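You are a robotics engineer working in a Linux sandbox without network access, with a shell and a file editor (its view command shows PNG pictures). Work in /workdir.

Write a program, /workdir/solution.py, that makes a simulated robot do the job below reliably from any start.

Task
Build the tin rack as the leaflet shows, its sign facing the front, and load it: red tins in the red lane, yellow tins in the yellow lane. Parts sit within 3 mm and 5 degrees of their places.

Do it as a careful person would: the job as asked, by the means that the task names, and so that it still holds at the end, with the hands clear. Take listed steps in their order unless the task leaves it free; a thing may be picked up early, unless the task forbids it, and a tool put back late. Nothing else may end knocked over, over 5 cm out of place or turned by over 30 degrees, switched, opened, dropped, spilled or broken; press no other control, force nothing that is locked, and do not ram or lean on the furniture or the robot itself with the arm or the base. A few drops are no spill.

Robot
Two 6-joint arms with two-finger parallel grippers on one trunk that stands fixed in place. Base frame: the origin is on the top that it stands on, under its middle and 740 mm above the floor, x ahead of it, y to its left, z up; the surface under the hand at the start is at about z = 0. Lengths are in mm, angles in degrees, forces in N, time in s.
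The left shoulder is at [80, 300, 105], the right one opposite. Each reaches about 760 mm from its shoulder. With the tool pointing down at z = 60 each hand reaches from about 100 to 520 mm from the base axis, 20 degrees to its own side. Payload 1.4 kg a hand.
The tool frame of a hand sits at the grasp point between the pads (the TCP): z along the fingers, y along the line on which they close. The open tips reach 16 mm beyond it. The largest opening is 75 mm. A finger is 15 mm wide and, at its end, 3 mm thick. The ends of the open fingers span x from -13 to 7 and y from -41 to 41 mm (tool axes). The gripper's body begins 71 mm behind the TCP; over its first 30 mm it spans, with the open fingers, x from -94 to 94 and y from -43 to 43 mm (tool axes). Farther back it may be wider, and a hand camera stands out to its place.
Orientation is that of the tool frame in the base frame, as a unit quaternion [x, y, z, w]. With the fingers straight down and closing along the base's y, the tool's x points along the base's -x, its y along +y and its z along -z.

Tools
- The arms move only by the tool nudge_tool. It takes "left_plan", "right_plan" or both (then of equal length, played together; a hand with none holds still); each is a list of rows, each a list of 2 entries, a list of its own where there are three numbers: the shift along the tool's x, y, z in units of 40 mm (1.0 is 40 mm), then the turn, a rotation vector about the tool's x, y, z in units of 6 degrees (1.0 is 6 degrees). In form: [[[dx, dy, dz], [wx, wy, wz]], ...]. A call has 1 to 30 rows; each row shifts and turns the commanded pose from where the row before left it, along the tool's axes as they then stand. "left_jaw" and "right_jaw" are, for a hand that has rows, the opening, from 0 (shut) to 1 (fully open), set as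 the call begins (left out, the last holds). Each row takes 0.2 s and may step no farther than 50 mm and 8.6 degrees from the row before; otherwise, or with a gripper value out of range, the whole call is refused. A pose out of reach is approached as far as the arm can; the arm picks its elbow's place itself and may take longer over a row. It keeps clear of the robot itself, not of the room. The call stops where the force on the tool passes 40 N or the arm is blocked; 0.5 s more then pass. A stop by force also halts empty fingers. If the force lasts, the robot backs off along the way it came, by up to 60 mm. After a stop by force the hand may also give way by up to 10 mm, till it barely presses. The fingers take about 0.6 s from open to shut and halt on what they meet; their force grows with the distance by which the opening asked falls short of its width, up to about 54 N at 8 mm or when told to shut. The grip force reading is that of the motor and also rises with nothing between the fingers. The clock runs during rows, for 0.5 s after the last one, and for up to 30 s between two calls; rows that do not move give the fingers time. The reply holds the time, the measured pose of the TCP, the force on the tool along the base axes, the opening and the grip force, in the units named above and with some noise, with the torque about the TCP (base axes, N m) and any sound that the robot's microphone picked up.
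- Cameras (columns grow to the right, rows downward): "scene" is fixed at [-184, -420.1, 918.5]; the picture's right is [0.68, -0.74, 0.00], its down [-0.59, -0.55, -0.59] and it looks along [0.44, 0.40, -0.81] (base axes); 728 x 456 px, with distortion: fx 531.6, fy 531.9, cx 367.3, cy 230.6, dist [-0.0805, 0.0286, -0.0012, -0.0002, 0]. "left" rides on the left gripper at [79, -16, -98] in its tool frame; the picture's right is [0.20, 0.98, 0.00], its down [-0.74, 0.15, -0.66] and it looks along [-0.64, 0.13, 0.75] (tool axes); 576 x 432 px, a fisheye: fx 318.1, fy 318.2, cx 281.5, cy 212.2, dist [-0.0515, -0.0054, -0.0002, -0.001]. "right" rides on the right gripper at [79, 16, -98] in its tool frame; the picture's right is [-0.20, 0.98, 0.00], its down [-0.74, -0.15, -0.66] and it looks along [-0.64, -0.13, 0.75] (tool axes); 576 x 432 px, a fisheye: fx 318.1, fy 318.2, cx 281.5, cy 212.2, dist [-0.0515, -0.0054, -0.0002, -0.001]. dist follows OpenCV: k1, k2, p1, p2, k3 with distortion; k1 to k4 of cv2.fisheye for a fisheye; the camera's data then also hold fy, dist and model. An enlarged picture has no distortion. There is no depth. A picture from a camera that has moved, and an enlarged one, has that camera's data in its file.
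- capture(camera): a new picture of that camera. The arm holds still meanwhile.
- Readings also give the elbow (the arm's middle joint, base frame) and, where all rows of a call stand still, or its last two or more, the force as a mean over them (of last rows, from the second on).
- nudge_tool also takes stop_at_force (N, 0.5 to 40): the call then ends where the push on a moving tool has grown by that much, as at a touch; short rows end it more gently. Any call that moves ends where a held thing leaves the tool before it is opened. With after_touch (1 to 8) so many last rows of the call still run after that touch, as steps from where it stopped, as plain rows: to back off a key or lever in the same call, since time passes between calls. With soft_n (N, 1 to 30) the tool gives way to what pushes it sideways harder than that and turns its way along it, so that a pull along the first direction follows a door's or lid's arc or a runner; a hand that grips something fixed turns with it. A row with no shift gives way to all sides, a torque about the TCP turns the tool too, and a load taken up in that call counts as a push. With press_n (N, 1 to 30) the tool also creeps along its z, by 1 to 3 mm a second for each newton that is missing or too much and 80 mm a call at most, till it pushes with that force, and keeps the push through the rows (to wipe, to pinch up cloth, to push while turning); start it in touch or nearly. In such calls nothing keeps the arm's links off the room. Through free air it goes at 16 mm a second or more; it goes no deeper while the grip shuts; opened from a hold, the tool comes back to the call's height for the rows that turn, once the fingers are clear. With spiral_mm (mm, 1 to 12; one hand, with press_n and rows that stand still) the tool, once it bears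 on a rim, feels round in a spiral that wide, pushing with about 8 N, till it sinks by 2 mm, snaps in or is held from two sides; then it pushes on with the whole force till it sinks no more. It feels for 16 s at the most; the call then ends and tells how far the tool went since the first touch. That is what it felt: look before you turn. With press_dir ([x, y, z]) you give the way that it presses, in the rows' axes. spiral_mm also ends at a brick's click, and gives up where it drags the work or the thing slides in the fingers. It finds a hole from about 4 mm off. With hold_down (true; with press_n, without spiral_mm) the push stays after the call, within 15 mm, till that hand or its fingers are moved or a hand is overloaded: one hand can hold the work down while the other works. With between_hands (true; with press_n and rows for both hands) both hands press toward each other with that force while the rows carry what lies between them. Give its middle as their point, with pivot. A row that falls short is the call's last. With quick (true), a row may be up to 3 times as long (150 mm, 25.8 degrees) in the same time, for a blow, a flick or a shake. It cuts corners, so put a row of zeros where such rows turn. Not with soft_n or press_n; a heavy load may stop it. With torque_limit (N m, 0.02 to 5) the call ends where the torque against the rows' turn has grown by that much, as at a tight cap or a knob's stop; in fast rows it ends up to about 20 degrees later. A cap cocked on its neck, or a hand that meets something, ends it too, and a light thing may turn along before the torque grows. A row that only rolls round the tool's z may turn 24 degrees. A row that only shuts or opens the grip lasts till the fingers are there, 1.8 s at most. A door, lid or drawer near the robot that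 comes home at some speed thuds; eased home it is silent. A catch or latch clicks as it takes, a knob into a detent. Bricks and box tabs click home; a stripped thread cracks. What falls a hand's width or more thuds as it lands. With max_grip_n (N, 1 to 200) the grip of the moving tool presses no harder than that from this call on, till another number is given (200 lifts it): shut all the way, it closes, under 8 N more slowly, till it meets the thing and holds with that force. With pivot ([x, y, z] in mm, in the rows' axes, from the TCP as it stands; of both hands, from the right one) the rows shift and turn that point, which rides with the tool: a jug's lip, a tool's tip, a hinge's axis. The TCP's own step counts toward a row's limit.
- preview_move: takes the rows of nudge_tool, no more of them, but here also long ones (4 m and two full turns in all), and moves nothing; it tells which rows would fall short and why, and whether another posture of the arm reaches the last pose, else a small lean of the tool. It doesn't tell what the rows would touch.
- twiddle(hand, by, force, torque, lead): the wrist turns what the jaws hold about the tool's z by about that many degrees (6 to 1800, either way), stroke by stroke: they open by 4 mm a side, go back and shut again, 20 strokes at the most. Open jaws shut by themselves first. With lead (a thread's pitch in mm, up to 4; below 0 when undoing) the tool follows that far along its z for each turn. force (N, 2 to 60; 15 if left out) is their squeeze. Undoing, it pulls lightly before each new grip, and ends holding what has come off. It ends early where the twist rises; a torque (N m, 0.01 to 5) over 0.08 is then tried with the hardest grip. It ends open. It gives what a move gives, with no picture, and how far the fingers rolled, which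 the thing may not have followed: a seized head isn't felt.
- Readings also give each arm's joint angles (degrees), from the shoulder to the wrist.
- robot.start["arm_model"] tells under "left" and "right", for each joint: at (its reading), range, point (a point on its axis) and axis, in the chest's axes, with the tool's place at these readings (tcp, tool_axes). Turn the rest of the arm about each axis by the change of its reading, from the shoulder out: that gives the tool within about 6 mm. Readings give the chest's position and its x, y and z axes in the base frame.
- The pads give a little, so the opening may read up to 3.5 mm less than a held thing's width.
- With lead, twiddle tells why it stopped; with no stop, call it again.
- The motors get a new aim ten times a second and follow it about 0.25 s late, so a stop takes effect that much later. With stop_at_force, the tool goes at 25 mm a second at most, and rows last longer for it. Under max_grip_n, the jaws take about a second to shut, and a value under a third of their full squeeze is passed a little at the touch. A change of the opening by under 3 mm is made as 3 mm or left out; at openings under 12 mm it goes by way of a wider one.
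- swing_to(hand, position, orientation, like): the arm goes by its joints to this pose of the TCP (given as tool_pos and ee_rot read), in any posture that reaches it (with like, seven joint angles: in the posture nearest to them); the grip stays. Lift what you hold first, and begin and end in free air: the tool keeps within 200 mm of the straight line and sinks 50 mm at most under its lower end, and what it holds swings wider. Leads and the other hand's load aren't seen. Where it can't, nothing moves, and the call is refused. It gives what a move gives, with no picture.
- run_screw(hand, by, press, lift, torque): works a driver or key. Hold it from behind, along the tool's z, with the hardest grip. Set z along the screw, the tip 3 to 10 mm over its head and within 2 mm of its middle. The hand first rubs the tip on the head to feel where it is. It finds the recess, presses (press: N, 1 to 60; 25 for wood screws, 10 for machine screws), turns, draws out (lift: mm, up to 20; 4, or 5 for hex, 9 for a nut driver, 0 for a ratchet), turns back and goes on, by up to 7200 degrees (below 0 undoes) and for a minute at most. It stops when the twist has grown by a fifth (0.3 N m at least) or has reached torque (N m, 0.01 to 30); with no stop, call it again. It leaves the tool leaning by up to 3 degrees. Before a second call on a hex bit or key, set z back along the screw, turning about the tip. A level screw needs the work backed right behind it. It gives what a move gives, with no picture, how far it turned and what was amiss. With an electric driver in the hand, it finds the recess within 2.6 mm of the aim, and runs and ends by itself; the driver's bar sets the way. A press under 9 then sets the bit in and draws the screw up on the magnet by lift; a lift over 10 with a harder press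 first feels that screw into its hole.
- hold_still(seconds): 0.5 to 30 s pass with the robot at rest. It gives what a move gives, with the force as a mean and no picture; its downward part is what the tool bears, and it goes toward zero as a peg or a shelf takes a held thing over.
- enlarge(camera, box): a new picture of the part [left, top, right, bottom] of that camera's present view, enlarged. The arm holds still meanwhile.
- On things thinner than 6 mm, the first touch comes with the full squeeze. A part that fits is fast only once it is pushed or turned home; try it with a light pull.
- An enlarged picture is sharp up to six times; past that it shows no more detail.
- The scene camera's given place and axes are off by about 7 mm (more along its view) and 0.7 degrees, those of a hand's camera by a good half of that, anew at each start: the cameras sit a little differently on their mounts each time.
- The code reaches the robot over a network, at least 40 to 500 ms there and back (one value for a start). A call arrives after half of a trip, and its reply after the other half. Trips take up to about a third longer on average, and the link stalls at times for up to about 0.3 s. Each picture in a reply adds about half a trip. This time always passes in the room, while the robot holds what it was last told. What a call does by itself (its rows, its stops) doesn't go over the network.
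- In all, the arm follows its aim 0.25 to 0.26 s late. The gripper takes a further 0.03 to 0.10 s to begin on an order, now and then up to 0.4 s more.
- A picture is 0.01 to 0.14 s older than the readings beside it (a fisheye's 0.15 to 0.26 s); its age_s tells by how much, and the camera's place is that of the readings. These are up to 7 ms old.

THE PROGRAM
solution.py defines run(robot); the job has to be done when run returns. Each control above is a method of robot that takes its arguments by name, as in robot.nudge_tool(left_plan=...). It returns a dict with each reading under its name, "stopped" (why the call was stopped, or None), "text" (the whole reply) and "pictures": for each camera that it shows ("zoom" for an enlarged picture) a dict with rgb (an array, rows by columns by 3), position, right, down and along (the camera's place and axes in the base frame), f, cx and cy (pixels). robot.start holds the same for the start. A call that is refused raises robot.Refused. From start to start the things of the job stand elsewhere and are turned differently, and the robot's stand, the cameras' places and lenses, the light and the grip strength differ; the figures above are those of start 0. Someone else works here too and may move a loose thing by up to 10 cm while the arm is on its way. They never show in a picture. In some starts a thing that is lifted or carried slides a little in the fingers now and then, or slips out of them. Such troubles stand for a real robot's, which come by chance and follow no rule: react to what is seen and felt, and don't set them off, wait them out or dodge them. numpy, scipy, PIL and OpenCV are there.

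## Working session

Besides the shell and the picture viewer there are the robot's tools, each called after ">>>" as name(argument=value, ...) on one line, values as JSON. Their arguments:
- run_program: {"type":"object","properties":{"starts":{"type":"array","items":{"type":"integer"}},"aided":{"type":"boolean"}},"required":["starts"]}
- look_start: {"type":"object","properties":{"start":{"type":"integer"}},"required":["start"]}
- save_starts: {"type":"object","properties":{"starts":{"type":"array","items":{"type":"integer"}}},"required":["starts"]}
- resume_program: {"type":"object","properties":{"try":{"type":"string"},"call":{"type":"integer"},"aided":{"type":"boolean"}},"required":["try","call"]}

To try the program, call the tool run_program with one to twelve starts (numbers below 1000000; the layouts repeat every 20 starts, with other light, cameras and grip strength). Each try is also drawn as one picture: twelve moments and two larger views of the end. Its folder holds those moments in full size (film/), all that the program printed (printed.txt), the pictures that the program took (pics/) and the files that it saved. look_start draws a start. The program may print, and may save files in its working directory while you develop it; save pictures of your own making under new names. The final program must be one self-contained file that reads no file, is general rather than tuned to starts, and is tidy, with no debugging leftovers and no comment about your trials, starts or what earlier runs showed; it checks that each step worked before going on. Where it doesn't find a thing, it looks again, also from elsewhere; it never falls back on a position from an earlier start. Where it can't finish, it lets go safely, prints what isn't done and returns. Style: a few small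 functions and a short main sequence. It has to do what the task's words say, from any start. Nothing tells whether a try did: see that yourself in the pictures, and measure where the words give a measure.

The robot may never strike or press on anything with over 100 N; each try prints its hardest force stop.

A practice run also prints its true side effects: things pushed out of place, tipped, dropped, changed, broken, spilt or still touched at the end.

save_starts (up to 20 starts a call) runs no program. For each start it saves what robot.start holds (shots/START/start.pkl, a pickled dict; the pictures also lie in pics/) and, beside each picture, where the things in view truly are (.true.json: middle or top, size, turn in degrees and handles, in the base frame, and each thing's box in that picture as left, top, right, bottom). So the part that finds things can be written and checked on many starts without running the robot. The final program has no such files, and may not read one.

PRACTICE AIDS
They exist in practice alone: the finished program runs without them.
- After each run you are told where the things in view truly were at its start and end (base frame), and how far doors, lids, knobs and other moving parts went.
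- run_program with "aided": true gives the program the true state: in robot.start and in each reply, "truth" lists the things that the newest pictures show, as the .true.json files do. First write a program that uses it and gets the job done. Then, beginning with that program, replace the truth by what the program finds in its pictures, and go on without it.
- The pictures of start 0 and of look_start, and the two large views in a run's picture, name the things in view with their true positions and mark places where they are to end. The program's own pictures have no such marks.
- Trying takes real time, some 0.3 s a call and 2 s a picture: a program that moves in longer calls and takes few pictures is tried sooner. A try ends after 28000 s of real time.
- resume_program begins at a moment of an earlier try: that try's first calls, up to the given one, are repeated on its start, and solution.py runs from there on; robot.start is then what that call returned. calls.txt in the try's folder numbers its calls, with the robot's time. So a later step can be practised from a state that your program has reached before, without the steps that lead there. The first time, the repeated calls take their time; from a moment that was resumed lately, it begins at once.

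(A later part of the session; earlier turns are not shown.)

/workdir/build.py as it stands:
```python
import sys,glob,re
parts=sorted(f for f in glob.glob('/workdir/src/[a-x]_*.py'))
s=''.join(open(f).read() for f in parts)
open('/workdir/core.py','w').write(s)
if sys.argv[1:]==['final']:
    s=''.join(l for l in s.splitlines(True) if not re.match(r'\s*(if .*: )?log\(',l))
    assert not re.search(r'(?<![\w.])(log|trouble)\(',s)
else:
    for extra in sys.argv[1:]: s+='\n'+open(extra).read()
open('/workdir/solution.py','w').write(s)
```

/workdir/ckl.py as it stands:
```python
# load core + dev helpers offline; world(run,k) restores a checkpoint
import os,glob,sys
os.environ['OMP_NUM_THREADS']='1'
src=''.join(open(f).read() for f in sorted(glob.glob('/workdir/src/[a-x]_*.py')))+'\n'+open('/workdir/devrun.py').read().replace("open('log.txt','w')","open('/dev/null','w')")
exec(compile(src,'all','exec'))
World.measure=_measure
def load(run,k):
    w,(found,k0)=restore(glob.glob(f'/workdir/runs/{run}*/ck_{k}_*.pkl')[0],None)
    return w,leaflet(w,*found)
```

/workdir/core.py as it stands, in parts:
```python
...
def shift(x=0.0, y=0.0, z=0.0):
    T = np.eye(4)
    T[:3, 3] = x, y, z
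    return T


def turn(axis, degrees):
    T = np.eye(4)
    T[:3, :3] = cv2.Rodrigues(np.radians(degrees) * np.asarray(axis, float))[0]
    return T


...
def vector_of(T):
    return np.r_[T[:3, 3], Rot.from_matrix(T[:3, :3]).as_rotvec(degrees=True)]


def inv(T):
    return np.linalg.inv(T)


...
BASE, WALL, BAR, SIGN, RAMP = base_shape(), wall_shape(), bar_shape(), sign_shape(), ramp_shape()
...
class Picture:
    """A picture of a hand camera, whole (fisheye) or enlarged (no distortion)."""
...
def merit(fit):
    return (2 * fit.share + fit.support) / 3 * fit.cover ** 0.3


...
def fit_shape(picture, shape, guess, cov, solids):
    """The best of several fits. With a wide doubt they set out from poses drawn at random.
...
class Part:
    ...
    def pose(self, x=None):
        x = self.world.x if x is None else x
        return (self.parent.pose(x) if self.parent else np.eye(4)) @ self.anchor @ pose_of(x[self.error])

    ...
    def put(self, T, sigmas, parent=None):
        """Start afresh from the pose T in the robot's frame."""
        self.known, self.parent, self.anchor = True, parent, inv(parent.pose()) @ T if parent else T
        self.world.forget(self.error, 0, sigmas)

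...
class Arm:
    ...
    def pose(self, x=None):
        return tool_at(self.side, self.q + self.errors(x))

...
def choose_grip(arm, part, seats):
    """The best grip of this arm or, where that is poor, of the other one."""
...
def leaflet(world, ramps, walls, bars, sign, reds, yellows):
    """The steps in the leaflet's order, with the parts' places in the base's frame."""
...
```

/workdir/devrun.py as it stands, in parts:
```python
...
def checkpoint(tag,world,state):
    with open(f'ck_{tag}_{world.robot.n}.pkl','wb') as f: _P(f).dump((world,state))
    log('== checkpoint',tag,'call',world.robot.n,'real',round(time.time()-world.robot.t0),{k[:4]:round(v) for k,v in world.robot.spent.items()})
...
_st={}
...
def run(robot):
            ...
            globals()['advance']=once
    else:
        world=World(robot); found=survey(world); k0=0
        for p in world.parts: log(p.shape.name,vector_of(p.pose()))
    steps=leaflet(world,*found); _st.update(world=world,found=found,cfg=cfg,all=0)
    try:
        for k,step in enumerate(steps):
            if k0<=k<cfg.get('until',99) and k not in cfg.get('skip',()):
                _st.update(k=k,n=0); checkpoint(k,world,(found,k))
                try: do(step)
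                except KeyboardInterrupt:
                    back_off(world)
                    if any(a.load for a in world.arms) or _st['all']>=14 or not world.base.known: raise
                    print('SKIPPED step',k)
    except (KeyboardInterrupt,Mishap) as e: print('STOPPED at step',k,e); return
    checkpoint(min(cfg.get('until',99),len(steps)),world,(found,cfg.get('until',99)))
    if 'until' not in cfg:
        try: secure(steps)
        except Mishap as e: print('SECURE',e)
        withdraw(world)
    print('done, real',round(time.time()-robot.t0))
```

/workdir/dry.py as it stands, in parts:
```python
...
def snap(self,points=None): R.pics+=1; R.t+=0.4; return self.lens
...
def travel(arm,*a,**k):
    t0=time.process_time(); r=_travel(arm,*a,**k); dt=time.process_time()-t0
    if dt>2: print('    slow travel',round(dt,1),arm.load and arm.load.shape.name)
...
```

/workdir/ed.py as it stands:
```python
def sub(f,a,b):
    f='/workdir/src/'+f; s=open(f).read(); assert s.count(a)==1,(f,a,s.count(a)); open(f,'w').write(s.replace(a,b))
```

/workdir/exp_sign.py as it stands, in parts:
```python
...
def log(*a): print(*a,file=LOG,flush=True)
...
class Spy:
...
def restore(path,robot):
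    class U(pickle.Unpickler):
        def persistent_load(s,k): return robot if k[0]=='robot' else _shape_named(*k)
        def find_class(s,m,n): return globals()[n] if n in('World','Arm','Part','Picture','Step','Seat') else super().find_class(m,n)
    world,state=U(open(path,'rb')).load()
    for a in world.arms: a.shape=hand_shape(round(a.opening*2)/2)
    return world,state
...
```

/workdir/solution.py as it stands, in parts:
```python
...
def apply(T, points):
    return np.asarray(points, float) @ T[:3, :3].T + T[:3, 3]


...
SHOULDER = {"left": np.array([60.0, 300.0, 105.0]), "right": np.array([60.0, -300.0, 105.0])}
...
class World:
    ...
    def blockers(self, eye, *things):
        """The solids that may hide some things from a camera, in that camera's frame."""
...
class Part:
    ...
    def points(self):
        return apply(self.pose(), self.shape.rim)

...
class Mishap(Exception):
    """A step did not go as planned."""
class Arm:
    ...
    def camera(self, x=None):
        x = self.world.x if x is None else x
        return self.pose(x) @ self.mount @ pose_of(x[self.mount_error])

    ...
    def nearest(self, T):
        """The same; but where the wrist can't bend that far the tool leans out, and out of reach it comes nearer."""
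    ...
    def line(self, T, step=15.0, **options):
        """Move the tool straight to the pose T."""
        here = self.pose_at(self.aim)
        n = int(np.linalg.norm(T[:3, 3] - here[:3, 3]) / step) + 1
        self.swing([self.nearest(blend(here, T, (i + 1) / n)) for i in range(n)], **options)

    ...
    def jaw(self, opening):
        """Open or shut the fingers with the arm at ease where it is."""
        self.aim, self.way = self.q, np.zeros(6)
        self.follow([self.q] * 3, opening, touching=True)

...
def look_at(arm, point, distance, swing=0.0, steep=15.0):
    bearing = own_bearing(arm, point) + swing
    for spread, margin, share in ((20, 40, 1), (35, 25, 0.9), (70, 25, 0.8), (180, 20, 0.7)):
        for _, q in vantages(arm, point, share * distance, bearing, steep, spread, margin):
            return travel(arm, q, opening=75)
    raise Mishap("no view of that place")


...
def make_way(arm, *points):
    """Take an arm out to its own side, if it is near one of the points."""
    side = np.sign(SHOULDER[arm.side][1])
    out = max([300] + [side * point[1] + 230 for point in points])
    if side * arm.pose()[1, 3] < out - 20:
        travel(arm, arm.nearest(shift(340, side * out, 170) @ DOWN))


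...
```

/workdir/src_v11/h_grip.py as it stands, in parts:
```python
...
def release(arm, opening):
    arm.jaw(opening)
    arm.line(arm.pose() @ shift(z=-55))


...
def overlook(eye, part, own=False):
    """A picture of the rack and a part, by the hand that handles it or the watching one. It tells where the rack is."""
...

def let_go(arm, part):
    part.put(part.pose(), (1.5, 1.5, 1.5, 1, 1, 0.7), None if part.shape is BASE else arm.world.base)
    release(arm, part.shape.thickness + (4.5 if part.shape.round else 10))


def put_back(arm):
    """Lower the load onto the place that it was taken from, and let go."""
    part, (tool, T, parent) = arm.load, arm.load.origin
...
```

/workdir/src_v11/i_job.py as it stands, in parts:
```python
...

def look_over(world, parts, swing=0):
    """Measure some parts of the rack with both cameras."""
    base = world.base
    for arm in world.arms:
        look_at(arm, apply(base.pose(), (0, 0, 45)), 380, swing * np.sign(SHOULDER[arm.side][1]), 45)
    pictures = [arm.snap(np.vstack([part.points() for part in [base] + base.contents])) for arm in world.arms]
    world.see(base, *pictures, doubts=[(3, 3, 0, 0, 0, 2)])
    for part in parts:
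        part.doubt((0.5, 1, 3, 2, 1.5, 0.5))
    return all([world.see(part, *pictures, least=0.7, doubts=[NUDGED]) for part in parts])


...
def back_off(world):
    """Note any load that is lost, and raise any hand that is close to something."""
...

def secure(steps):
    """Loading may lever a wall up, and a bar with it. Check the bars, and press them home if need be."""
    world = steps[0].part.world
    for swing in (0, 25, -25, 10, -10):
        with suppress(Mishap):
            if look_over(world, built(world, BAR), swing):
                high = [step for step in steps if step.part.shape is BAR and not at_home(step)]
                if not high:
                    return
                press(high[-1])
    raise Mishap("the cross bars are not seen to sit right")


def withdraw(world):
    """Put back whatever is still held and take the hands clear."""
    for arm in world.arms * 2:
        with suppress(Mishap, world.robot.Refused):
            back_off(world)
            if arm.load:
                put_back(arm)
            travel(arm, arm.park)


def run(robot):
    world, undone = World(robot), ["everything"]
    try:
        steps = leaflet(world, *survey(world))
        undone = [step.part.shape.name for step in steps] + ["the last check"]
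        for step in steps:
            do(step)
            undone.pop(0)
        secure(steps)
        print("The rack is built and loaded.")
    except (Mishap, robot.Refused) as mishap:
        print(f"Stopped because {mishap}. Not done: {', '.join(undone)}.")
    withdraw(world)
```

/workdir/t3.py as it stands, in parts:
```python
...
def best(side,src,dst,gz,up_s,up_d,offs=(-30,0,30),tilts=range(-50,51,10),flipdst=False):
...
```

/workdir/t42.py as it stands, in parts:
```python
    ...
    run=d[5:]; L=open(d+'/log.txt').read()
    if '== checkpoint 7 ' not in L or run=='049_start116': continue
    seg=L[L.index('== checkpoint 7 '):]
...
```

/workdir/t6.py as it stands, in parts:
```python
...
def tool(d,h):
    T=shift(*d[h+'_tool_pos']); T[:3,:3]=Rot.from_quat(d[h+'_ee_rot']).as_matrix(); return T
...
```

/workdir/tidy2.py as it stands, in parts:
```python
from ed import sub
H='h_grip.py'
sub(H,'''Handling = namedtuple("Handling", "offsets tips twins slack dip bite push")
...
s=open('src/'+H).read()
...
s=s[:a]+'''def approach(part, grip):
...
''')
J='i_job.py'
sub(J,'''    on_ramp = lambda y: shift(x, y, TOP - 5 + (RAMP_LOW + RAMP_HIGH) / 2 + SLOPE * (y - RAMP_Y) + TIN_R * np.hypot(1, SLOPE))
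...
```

```bash
cd /workdir
cat > t45.py <<'E'
exec(open('ckl.py').read())
import re
SH={s.name:s for s in (SIGN,BASE)}
for d in sorted(glob.glob('runs/05[2345]_*')):
    L=open(d+'/log.txt').read().split('\n')
    n=[i for i,l in enumerate(L) if l.startswith('== checkpoint 8 ')]
    if not n: continue
    n=n[0]; lean0=float(re.findall(r'-?\d+\.\d*',L[n-1])[3])
    i=n
    while not L[i].startswith('#'): i-=1
    fits=[l.split() for l in L[i:n] if l.startswith('  o')]
    seen={}; 
    for f in fits:
        if f[2]=='sign' and f[1] not in seen: seen[f[1]]=f[0][1:]
    out=f'{d[5:]:14s} {lean0:5.1f} '
    g0=None
    for side,o in seen.items():
        ms=[pickle.load(open(p,'rb')) for p in sorted(glob.glob(f'{d}/m{o}_*.pkl'))]
        m=[m for m in ms if m['name']=='sign'][0]
        pic=Picture(m['pic'],None)
        g=m['guess']
        if side!=list(seen)[0]:
            pass
        up=inv(pic.pose@g)[:3,2]   # world z in the sign's frame
        res=[]
        cov=np.diag(np.square((2.5,2.5,2.5,0.7,0.7,0.5)))
        tilt_now=np.degrees(np.arctan2(up[1],up[2]))
        if side==list(seen)[0]: ref=g; back=0
        else: back=None
        res=[]
        cov2=np.diag(np.square((2.5,2.5,2.5,5,0.7,0.5)))
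        fs=[fit_shape(pic,SIGN,g@shift(z=5)@turn(X,a)@shift(z=-5),cov2,m['blockers']) for a in (-6,0,6)]
        b=max(fs,key=merit)
        out+=f'| {side} '+' '.join(f'{vector_of(inv(g)@f.pose)[3]:5.1f}({merit(f):.2f})' for f in fs)+f' -> {vector_of(inv(g)@b.pose)[3]:5.1f} '
    print(out,flush=True)
E
time python3 t45.py
```

```text
052_start139    -0.1 | l  -0.5(0.90)  -0.3(0.90)  -0.1(0.90) ->  -0.3 | r  -0.3(0.85)  -0.1(0.88)  -0.0(0.88) ->  -0.0 
052_start140     2.5 | l   2.5(0.76)   2.6(0.76)   2.8(0.76) ->   2.5 | r  -0.2(0.88)  -0.1(0.88)  -0.0(0.88) ->  -0.0 
052_start141     5.1 | l   6.0(0.90)   6.3(0.90)   6.4(0.90) ->   6.4 | r   1.9(0.51)   2.5(0.89)   7.2(0.70) ->   2.5 
052_start142    -0.1 | l   0.0(0.90)   0.2(0.90)   0.4(0.90) ->   0.4 | r  -0.5(0.89)  -0.5(0.89)  -0.4(0.89) ->  -0.5 
052_start143     0.1 | l  -0.1(0.90)   0.0(0.90)   0.2(0.90) ->   0.0 | r  -0.4(0.86)  -0.3(0.86)  -0.5(0.80) ->  -0.3 
052_start144     4.2 | l   4.0(0.76)   4.1(0.76)   4.2(0.76) ->   4.0 | r   0.3(0.49)   0.1(0.75)   5.1(0.47) ->   0.1 
052_start145     0.1 | l  -0.3(0.83)  -0.0(0.83)   0.1(0.83) ->   0.1 | r  -0.5(0.88)  -0.4(0.88)  -0.3(0.88) ->  -0.3 
052_start146     3.8 | l   4.0(0.90)   4.1(0.90)   4.3(0.90) ->   4.3 | r   0.2(0.89)   0.2(0.89)   0.3(0.89) ->   0.3 
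052_start147     3.3 | l   3.3(0.88)   3.5(0.88)   3.6(0.88) ->   3.6 | r   0.0(0.88)   0.1(0.88)   0.2(0.88) ->   0.2 
052_start148    -0.0 | l  -0.5(0.75)  -0.3(0.75)   3.3(0.66) ->  -0.3 | r   0.1(0.88)   0.2(0.88)   0.3(0.88) ->   0.3 
052_start155     3.8 | l   4.2(0.80)   4.3(0.80)   4.5(0.80) ->   4.2 | r   0.6(0.88)   0.7(0.88)   0.8(0.88) ->   0.8 
052_start171     5.1 | l   5.0(0.89)   5.1(0.89)   5.2(0.89) ->   5.2 | r   0.2(0.86)   0.3(0.86)   0.4(0.88) ->   0.4 
053_start149     6.2 | l   6.2(0.79)   6.4(0.79)   6.5(0.79) ->   6.2 | r  -0.8(0.65)   1.2(0.87)   1.4(0.88) ->   1.4 
053_start150     5.9 | l   6.4(0.89)   6.5(0.89)   6.6(0.89) ->   6.6 | r   0.3(0.88)   0.5(0.89)   0.6(0.89) ->   0.6 
053_start152     3.7 | l   4.0(0.90)   4.2(0.90)   4.4(0.90) ->   4.0 | r  -0.2(0.89)  -0.0(0.89)   0.0(0.89) ->  -0.0 
053_start153     3.3 | l   3.2(0.69)   3.3(0.69)   3.4(0.69) ->   3.2 | r   0.2(0.88)   0.3(0.88)   0.4(0.88) ->   0.4 
053_start156     0.0 | l  -0.2(0.90)  -0.0(0.90)   0.3(0.90) ->  -0.0 | r  -0.4(0.88)  -0.3(0.88)  -0.2(0.88) ->  -0.2 
053_start157     3.5 | l   3.0(0.76)   3.2(0.75)   3.4(0.76) ->   3.0 | r   1.1(0.88)   1.1(0.88)   1.2(0.88) ->   1.2 
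053_start158    -0.0 | l  -0.2(0.81)  -0.1(0.81)   0.0(0.81) ->  -0.2 | r  -0.2(0.71)   0.0(0.71)   0.3(0.71) ->   0.3 
053_start159     0.1 | l  -0.2(0.90)   0.1(0.90)   0.4(0.90) ->  -0.2 | r  -0.8(0.88)  -0.7(0.88)  -0.6(0.88) ->  -0.6 
053_start160     6.0 | l   6.2(0.78)   6.4(0.78)   6.6(0.78) ->   6.2 | r   1.3(0.87)   1.4(0.87)   1.4(0.87) ->   1.4 
053_start163     5.5 | l   6.3(0.87)   6.5(0.88)   6.6(0.88) ->   6.6 | r  -2.6(0.49)   1.5(0.75)   1.6(0.74) ->   1.5 
053_start175     4.1 | l   4.2(0.77)   4.3(0.77)   4.4(0.77) ->   4.2 | r   0.2(0.88)   0.3(0.88)   0.4(0.88) ->   0.4 
054_start154     6.2 | l   9.2(0.49)   9.7(0.52)   6.4(0.68) ->   6.4 | r   0.5(0.82)   0.6(0.82)   3.7(0.69) ->   0.6 
054_start161    -0.3 | l  -2.2(0.85)  -1.4(0.90)  -1.0(0.90) ->  -1.4 | r   1.4(0.89)   1.6(0.89)   2.0(0.89) ->   2.0 
054_start162     3.0 | l   3.0(0.90)   3.1(0.90)   3.3(0.90) ->   3.0 | r  -0.3(0.85)  -0.2(0.85)  -0.2(0.85) ->  -0.3 
054_start164     3.7 | l   3.8(0.78)   4.0(0.78)   4.2(0.74) ->   3.8 | r   0.3(0.88)   0.3(0.88)   0.4(0.88) ->   0.4 
054_start165     3.0 | l   3.1(0.88)   3.3(0.88)   3.4(0.88) ->   3.4 | r  -0.1(0.88)   0.1(0.88)   0.2(0.88) ->   0.2 
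054_start166    -0.1 | l  -0.2(0.90)   0.0(0.90)   0.2(0.90) ->   0.2 | r   3.0(0.89)   3.0(0.89)   3.1(0.89) ->   3.1 
054_start167     3.3 | l   3.3(0.76)   3.6(0.76)   3.8(0.77) ->   3.8 | r   0.5(0.84)   0.6(0.84)   5.0(0.64) ->   0.6 
054_start168     3.0 | l   2.8(0.70)   3.0(0.78)   3.2(0.79) ->   3.2 | r  -2.0(0.75)   0.6(0.88)   0.7(0.88) ->   0.6 
054_start169    -0.3 | l  -1.1(0.86)  -0.7(0.86)  -0.5(0.86) ->  -1.1 | r   0.1(0.88)   0.2(0.88)   0.3(0.88) ->   0.3 
054_start170     6.4 | l   1.1(0.59)  -2.3(0.63)   6.4(0.88) ->   6.4 | r   4.2(0.85)   4.3(0.84)   4.5(0.84) ->   4.2 
054_start172    -0.4 | l  -0.6(0.90)  -0.4(0.90)  -0.1(0.90) ->  -0.6 | r   0.2(0.89)   0.3(0.89)   0.4(0.89) ->   0.2 
054_start174     6.2 | l   9.4(0.55)   9.6(0.54)   6.4(0.73) ->   6.4 | r   0.2(0.86)   0.4(0.86)   5.7(0.55) ->   0.4 
055_start173     0.1 | l  -0.1(0.77)   0.1(0.77)   0.2(0.77) ->  -0.1 | r  -0.2(0.66)  -0.2(0.66)   5.3(0.63) ->  -0.2 
055_start176    -0.6 | l  -0.6(0.90)  -0.4(0.90)  -0.2(0.90) ->  -0.6 | r   0.4(0.88)   0.5(0.88)   0.6(0.88) ->   0.6 
055_start177     2.5 | l   2.4(0.79)   2.6(0.79)   2.8(0.79) ->   2.4 | r   0.7(0.88)   0.8(0.88)   5.8(0.61) ->   0.8 
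055_start178    -0.9 | l  -0.7(0.69)  -0.5(0.70)  -0.4(0.70) ->  -0.5 | r   1.2(0.89)   1.4(0.89)   1.7(0.89) ->   1.2 
055_start179     0.1 | l  -0.1(0.90)   0.1(0.90)   0.3(0.90) ->   0.1 | r  -0.7(0.86)  -0.6(0.88)  -0.5(0.88) ->  -0.5 
055_start180    -0.2 | l  -0.3(0.79)  -0.1(0.79)   0.1(0.79) ->  -0.3 | r  -0.4(0.88)  -0.4(0.88)  -0.2(0.88) ->  -0.2 
055_start183     2.5 | l   2.5(0.90)   2.7(0.90)   2.8(0.90) ->   2.7 | r   0.4(0.88)   0.4(0.88)   0.5(0.88) ->   0.5 
055_start187     3.7 | l   3.8(0.84)   3.9(0.84)   3.9(0.84) ->   3.9 | r  -0.0(0.87)   0.1(0.87)   4.3(0.60) ->   0.1 
055_start188    -0.2 | l  -0.4(0.70)  -0.3(0.70)  -0.1(0.70) ->  -0.1 | r  -0.3(0.88)  -0.2(0.88)  -0.1(0.88) ->  -0.1 
055_start189     0.0 | l   0.4(0.59)   5.1(0.72)   5.4(0.72) ->   5.1 | r   1.5(0.53)   6.3(0.71)   6.3(0.69) ->   6.3 
055_start191     3.4 | l   3.4(0.88)   3.4(0.87)   3.5(0.88) ->   3.5 | r  -0.1(0.82)   0.2(0.82)   0.4(0.82) ->  -0.1 
055_start195    -0.2 | l  -0.1(0.74)   0.0(0.74)   0.2(0.74) ->   0.0 | r   0.2(0.88)   0.3(0.88)   0.5(0.88) ->   0.5 
real	0m36.852s
user	0m36.467s
sys	0m0.151s
```

```bash
cd /workdir; cat > t46.py <<'E'
exec(open('ckl.py').read())
import re
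S=[];F=[]
for d in sorted(glob.glob('runs/05[12345]_*')):
    L=open(d+'/log.txt').read().split('\n')
    a=[i for i,l in enumerate(L) if l.startswith('== checkpoint 7 ')]; b=[i for i,l in enumerate(L) if l.startswith('== checkpoint 8 ')]
    if not b: continue
    num=lambda l:[float(x) for x in re.findall(r'-?\d+\.\d*',l[l.index('['):])]
    ent=[num(l)[1] for l in L[a[0]:b[0]] if l.startswith('entry')]; seen=[num(l) for l in L[a[0]:b[0]] if l.startswith('seen')]; felt=[num(l) for l in L[a[0]:b[0]] if l.startswith('felt')]
    S.append((ent[-1],felt[-1][1],seen[-1][1],seen[-1][3],num(L[b[0]-1])[3])); F+=ent[:-1]
S=np.array(S); print('entry ok',S[:,0].mean().round(2),S[:,0].std().round(2),'failed entries',np.round(F,1))
print('felt',np.median(S[:,1]),'seen',np.median(S[:,2]),S[:,2].mean())
t=S[:,4]>2; print('tipped',S[t].mean(0),'upright',S[~t].mean(0))
for d in sorted(glob.glob('runs/05[45]_*')):
    w,steps=load(d[5:],14); step=steps[7]; sign=step.part
    sign.put(w.base.pose()@step.home@shift(z=5),(1,)*6,w.base)
    g=choose_grip(step.arm,sign,step.seats); print(d[5:],round(g.ease,2),g.arm.side,g.tool[:3,3],g.tool[:3,2])
E
python3 t46.py
```

```text
entry ok -0.07 0.58 failed entries [-0.1  0.8 -0.2 -0.4 -0.6  1.4 -0.1  1.1 -0.6  0.6  0.4  0.   0.6  0.4  1.1 -1.7 -0.8  1.3  2.7 -2.5 -3.   1.8 -0.5  1.7 -1.1 -1.  -0.1 -0.8 -3.4  0.4 -1.7 -0.2]
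felt -0.53 seen 0.18 0.24016949152542372
tipped [ 0.04 -0.34  0.3  -0.    4.07] upright [-0.2  -0.46  0.17  0.03 -0.12]
054_start154 0.4 left [16.  0. 31.] [ 0.  0. -1.]
054_start161 0.45 left [16.  0. 31.] [ 0.  0. -1.]
054_start162 0.46 left [16.  0. 31.] [ 0.  0. -1.]
054_start164 0.39 left [16.  0. 31.] [ 0.  0. -1.]
054_start165 0.44 left [16.  0. 31.] [ 0.  0. -1.]
054_start166 0.56 left [-36.     0.    32.27] [ 0.26  0.   -0.97]
054_start167 0.43 left [16.  0. 31.] [ 0.  0. -1.]
054_start168 0.51 left [16.  0. 31.] [ 0.  0. -1.]
054_start169 0.42 left [16.  0. 31.] [ 0.  0. -1.]
054_start170 0.49 left [-36.     0.    31.97] [ 0.17  0.   -0.98]
054_start172 0.42 left [16.  0. 31.] [ 0.  0. -1.]
054_start174 0.51 left [-36.     0.    31.97] [ 0.17  0.   -0.98]
055_start173 0.42 left [16.  0. 31.] [ 0.  0. -1.]
055_start176 0.36 left [16.  0. 31.] [ 0.  0. -1.]
055_start177 0.55 left [-36.     0.    31.97] [ 0.17  0.   -0.98]
055_start178 0.49 left [-36.     0.    31.97] [ 0.17  0.   -0.98]
055_start179 0.48 left [16.  0. 31.] [ 0.  0. -1.]
055_start180 0.56 left [16.  0. 31.] [ 0.  0. -1.]
055_start183 0.68 left [-36.     0.    32.27] [ 0.26  0.   -0.97]
055_start187 0.47 left [16.  0. 31.] [ 0.  0. -1.]
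055_start188 0.44 left [16.  0. 31.] [ 0.  0. -1.]
055_start189 0.47 left [-36.     0.    31.97] [ 0.17  0.   -0.98]
055_start191 0.4 left [16.  0. 31.] [ 0.  0. -1.]
055_start195 0.39 left [16.  0. 31.] [ 0.  0. -1.]
```

```bash
cd /workdir; python3 - <<'E'
from ed import sub
sub('i_job.py','''def look_over(world, parts, swing=0):
    """Measure some parts of the rack with both cameras."""
    base = world.base
    for arm in world.arms:
        look_at(arm, apply(base.pose(), (0, 0, 45)), 380, swing * np.sign(SHOULDER[arm.side][1]), 45)
''','''def face_rack(world, swing):
    for arm in world.arms:
        look_at(arm, apply(world.base.pose(), (0, 0, 45)), 380, swing * np.sign(SHOULDER[arm.side][1]), 45)


def look_over(world, parts, swing=0):
    """Measure some parts of the rack with both cameras."""
    base = world.base
    face_rack(world, swing)
''')
sub('i_job.py','''def withdraw(world):''','''def stands_upright(step):
    """Measure how far the sign leans in its slot, by the camera that makes it out best."""
    world, cov, leans = step.part.world, np.diag(np.square((2.5, 2.5, 2.5, 5, 0.7, 0.5))), []
    for eye in world.arms:
        picture = eye.snap(step.part.points())
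        upright, solids = inv(eye.camera()) @ world.base.pose() @ step.home, world.blockers(eye, step.part)
        fits = [fit_shape(picture, SIGN, upright @ turn(X, lean), cov, solids) for lean in (-6, 0, 6)]
        leans += [(merit(fit), vector_of(inv(upright) @ fit.pose)[3]) for fit in fits]
    quality, lean = max(leans)
    log("LEAN", np.round(leans, 2).tolist()); trouble_truth(world, "measured %.1f" % lean)
    return quality > 0.65 and abs(lean) < 2


def straighten(step):
    """Shut the fingers on the sign, squarely over its slot, and let go again."""
    sign, base = step.part, step.part.world.base
    sign.put(base.pose() @ step.home @ shift(z=5), (1, 0.3, 0.3, 0.3, 0.3, 0.3), base)
    _, arm, _, tool, _ = choose_grip(step.arm, sign, step.seats)
    make_way(arm.other, sign.pose()[:3, 3])
    travel(arm, arm.nearest(sign.pose() @ tool @ shift(z=-45)), opening=19)
    for back in (22, 0):
        overlook(arm, sign, own=True)
        arm.line(sign.pose() @ tool @ shift(z=-back), 12)
    log("regrip", vector_of(inv(sign.pose()) @ arm.pose() @ inv(tool)))
    arm.jaw(0)
    release(arm, 13)


def true_up(step):
    """The sign has play in its slot and may tip at a jolt. Check it, and stand it upright if need be."""
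    for swing in (25, 32, 18, 25, 32, 18):
        with suppress(Mishap):
            back_off(step.part.world)
            face_rack(step.part.world, swing)
            if stands_upright(step):
                return
            straighten(step)
    raise Mishap("the sign is not seen to stand upright")


def withdraw(world):''')
sub('i_job.py','''        secure(steps)
        print(''','''        secure(steps)
        true_up(next(step for step in steps if step.part.shape is SIGN))
        print(''')
sub('h_grip.py','''def let_go(arm, part):
''','''def let_go(arm, part):
    """Open the fingers and draw them back. The sign may tip as the strain leaves the arm, so it gets a second grip."""
    if part.shape is SIGN:
        arm.jaw(13)
        log("first release"); trouble_truth(arm.world, "first release")
        arm.jaw(0)
''')
s=open('devrun.py').read()
s=s.replace('''        try: secure(steps)
        except Mishap as e: print('SECURE',e)
        withdraw(world)
''','''        try: secure(steps); true_up(steps[7])
        except Mishap as e: print('SECURE',e)
        withdraw(world)
        trouble_truth(world,'end',True)
''')
s=s.replace('''                _st.update(k=k,n=0); checkpoint(k,world,(found,k))
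''','''                if k==8: trouble_truth(world,'placed')
                _st.update(k=k,n=0); checkpoint(k,world,(found,k))
''')
s=s.replace('''def run(robot):''','''def trouble_truth(world,tag,every=False):
    if 'truth' not in world.robot.start: return
    tr={}
    for cam in ('scene','left','right'):
        r=world.robot.capture(camera=cam)
        for t in r.get('truth',[]): tr[(t['name'],tuple(t['centre']))]=t['tilt']
        if any('sign' in n for n,_ in tr): break
    print(' ',tag,'true tilt',[t for (n,_),t in tr.items() if ('sign' in n or every and 'tin' not in n)])
def run(robot):''')
open('devrun.py','w').write(s)
E
python3 build.py final; python3 lint.py; grep -n "trouble_truth" solution.py; echo "{}" > cfg.txt; cat dry.py | head -60
```

```text
unused global run
long refine_pose 27
long view_cost 26
long turning_way 26
1842 lines; >120: 0 >130: 0
# kinematic dry run of the whole flow on true layouts (no pictures): finds planning failures
from devlib import *
import json,traceback
VERB=os.environ.get('V')
core.log=lambda *a: print('     ',*a) if VERB and a[0] not in('hover','change','entry','felt','seen','home?','lag') else None
core.trouble=lambda step,m: (print('    MISHAP',step.part.shape.name,m), (_ for _ in ()).throw(KeyboardInterrupt()) if R.bump() else None)
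class Robot:
    Refused=ZeroDivisionError
    def __init__(s,start):
        s.start=start; s.t=0; s.calls=0; s.pics=0; s.T={}; s.gap={'left':75,'right':75}; s.n=0; s.thick=0; s.mingap=99
        for side in s.gap:
            T=shift(*start[side+'_tool_pos']); T[:3,:3]=Rot.from_quat(start[side+'_ee_rot']).as_matrix(); s.T[side]=T
    def bump(s): s.n+=1; return s.n>4
    def nudge_tool(s,**k):
        for side in s.gap:
            for r in k.get(side+'_plan',[]):
                v=np.r_[np.array(r[0])*40,np.array(r[1])*6]; assert np.linalg.norm(v[:3])<50 and np.linalg.norm(v[3:])<8.6,v
                s.T[side]=s.T[side]@pose_of(v); s.t+=0.2
            if side+'_jaw' in k: s.gap[side]=k[side+'_jaw']*75 or s.thick-1
        s.t+=0.8; s.calls+=1; r={'stopped':None,'text':''}
        for side in s.gap: r.update({side+'_tool_pos':s.T[side][:3,3],side+'_ee_rot':Rot.from_matrix(s.T[side][:3,:3]).as_quat(),side+'_finger_gap':s.gap[side],side+'_wrist_force':[0,0,0]})
        return r
    def preview_move(s,**k): s.t+=0.3; return {'text':''}
def snap(self,points=None): R.pics+=1; R.t+=0.4; return self.lens
core.friction_at=lambda q: 0*q
Arm.snap=snap; World.see=lambda *a,**k: True
_pick=core.pick
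def pick(part,*a): R.thick=part.shape.thickness; return _pick(part,*a)
core.pick=pick
def spot(parts,picture):
    arm=picture.eye
    for T in TRUTH.get(parts[0].shape,[]):
        missing=[p for p in parts if not p.known]; w=arm.world
        if missing and arm.lens.shows(apply(inv(arm.camera()),apply(T,parts[0].shape.rim))).mean()>0.9 and all(np.linalg.norm((p.pose()-T)[:2,3])>30 for p in w.parts if p.known and p.shape is parts[0].shape): missing[0].put(T,np.ones(6))
core.spot=spot
def locate(part,picture,guesses,grace=0):
    c=inv(part.pose())@picture.eye.camera(); return True
core.locate=locate
_travel=core.travel
def travel(arm,*a,**k):
    t0=time.process_time(); r=_travel(arm,*a,**k); dt=time.process_time()-t0
    if dt>2: print('    slow travel',round(dt,1),arm.load and arm.load.shape.name)
core.travel=travel
def layout(s):
    things={}
    for f in glob.glob(f'/workdir/shots/{s}/**/*.true.json',recursive=True):
        t=json.load(open(f)); t=t.get('things',t) if isinstance(t,dict) else t
        for x in t: things[(x['name'],tuple(x['centre']))]=x
    out={}
    for x in things.values():
        sh,T=truth_pose(x)
        if sh: out.setdefault(sh,[]).append(T)
    out[KIT]=[out[SIGN][0]@shift(0,115,-9)]
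    return out
if __name__=='__main__':
  for s in map(int,sys.argv[1].split(',')):
    TRUTH=layout(s); R=Robot(pickle.load(open(f'/workdir/shots/{s}/start.pkl','rb'))); t0=time.process_time()
    try: core.run(R); msg='ok'
    except (Mishap,KeyboardInterrupt) as e: msg='FAIL '+repr(e)+' '+' > '.join(f.name for f in traceback.extract_tb(e.__traceback__))
    print(s,msg,'sim',round(R.t),'calls',R.calls,'pics',R.pics,'cpu',round(time.process_time()-t0),flush=True)
```

```bash
cd /workdir; cat > exp_tail.py <<'E'

def run(robot):
    robot=Spy(robot)
    cfg=eval(open('/workdir/cfg.txt').read())
    path=glob.glob('/workdir/runs/%s*/ck_%s_*.pkl'%cfg['resume'])[0]
    world,(found,k0)=restore(path,robot); robot.n=int(path.split('_')[-1][:-4])
    steps=leaflet(world,*found); _st.update(world=world,found=found,cfg=cfg,all=0,k=7,n=0)
    true_up(steps[7]); withdraw(world); trouble_truth(world,'end',True)
E
cat devrun.py exp_tail.py > exp_sign.py; python3 build.py exp_sign.py; echo "{'resume':('054_start170',8)}" > cfg.txt
```

```text
(no output)
```

>>> resume_program(try="054_start170", call=331, aided=true)

```text
start 170: the program ran to its end; ended at 509 s after 34 calls; force stops 0; side effects: none; picture: runs/057_start170/film.png
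truly, at the start (base frame, mm): tin rack base middle [323.0, 0.0, 11.0], turned -83.0 degrees; lane wall middle [342.0, 420.0, 51.0], turned -89.0 degrees; lane wall middle [343.0, 374.0, 51.0], turned -89.0 degrees; lane wall middle [344.0, 328.0, 51.0], turned -89.0 degrees; cross bar middle [344.0, 282.0, 27.0], turned 1.0 degrees; cross bar middle [345.0, 236.0, 27.0], turned 1.0 degrees; lane ramp middle [314.0, -375.0, 25.0], turned -95.0 degrees; lane ramp middle [346.0, -490.0, 22.0], turned 172.0 degrees; tomato paste tin middle [241.0, -187.0, 36.0], turned -100.0 degrees; tomato paste tin middle [329.0, -194.0, 36.0], turned -100.0 degrees; tomato paste tin middle [416.0, -201.0, 36.0], turned -100.0 degrees; chilli paste tin middle [233.0, -287.0, 36.0], turned -100.0 degrees; chilli paste tin middle [321.0, -294.0, 36.0], turned -100.0 degrees; chilli paste tin middle [408.0, -301.0, 36.0], turned -101.0 degrees; rack sign middle [346.0, 190.0, 27.0], turned 1.0 degrees; plywood parts board middle [344.0, 305.0, 15.0], turned -89.0 degrees
truly, at the end (base frame, mm): tin rack base middle [323.0, 0.0, 11.0], turned -83.0 degrees; lane wall middle [343.0, -78.0, 54.0], turned -83.0 degrees; lane wall middle [334.0, 2.0, 54.0], turned -83.0 degrees; lane wall middle [324.0, 81.0, 54.0], turned -83.0 degrees; cross bar middle [425.0, 13.0, 85.0], turned -83.0 degrees; cross bar middle [242.0, -10.0, 61.0], turned -83.0 degrees; lane ramp middle [324.0, 41.0, 31.0], turned -83.0 degrees; lane ramp middle [333.0, -38.0, 31.0], turned -83.0 degrees; tomato paste tin middle [241.0, -187.0, 36.0], turned -95.0 degrees; tomato paste tin middle [329.0, -194.0, 36.0], turned -98.0 degrees; tomato paste tin middle [416.0, -201.0, 36.0], turned -96.0 degrees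; chilli paste tin middle [233.0, -287.0, 36.0], turned -96.0 degrees; chilli paste tin middle [321.0, -294.0, 36.0], turned -100.0 degrees; chilli paste tin middle [408.0, -301.0, 36.0], turned -104.0 degrees; rack sign middle [213.0, -14.0, 29.0], turned -83.0 degrees; plywood parts board middle [344.0, 305.0, 15.0], turned -89.0 degrees
  measured 6.8 true tilt [7]
  measured 0.0 true tilt [0]
  end true tilt [0, 0, 0, 0, 0, 0, 0, 0, 0]
```

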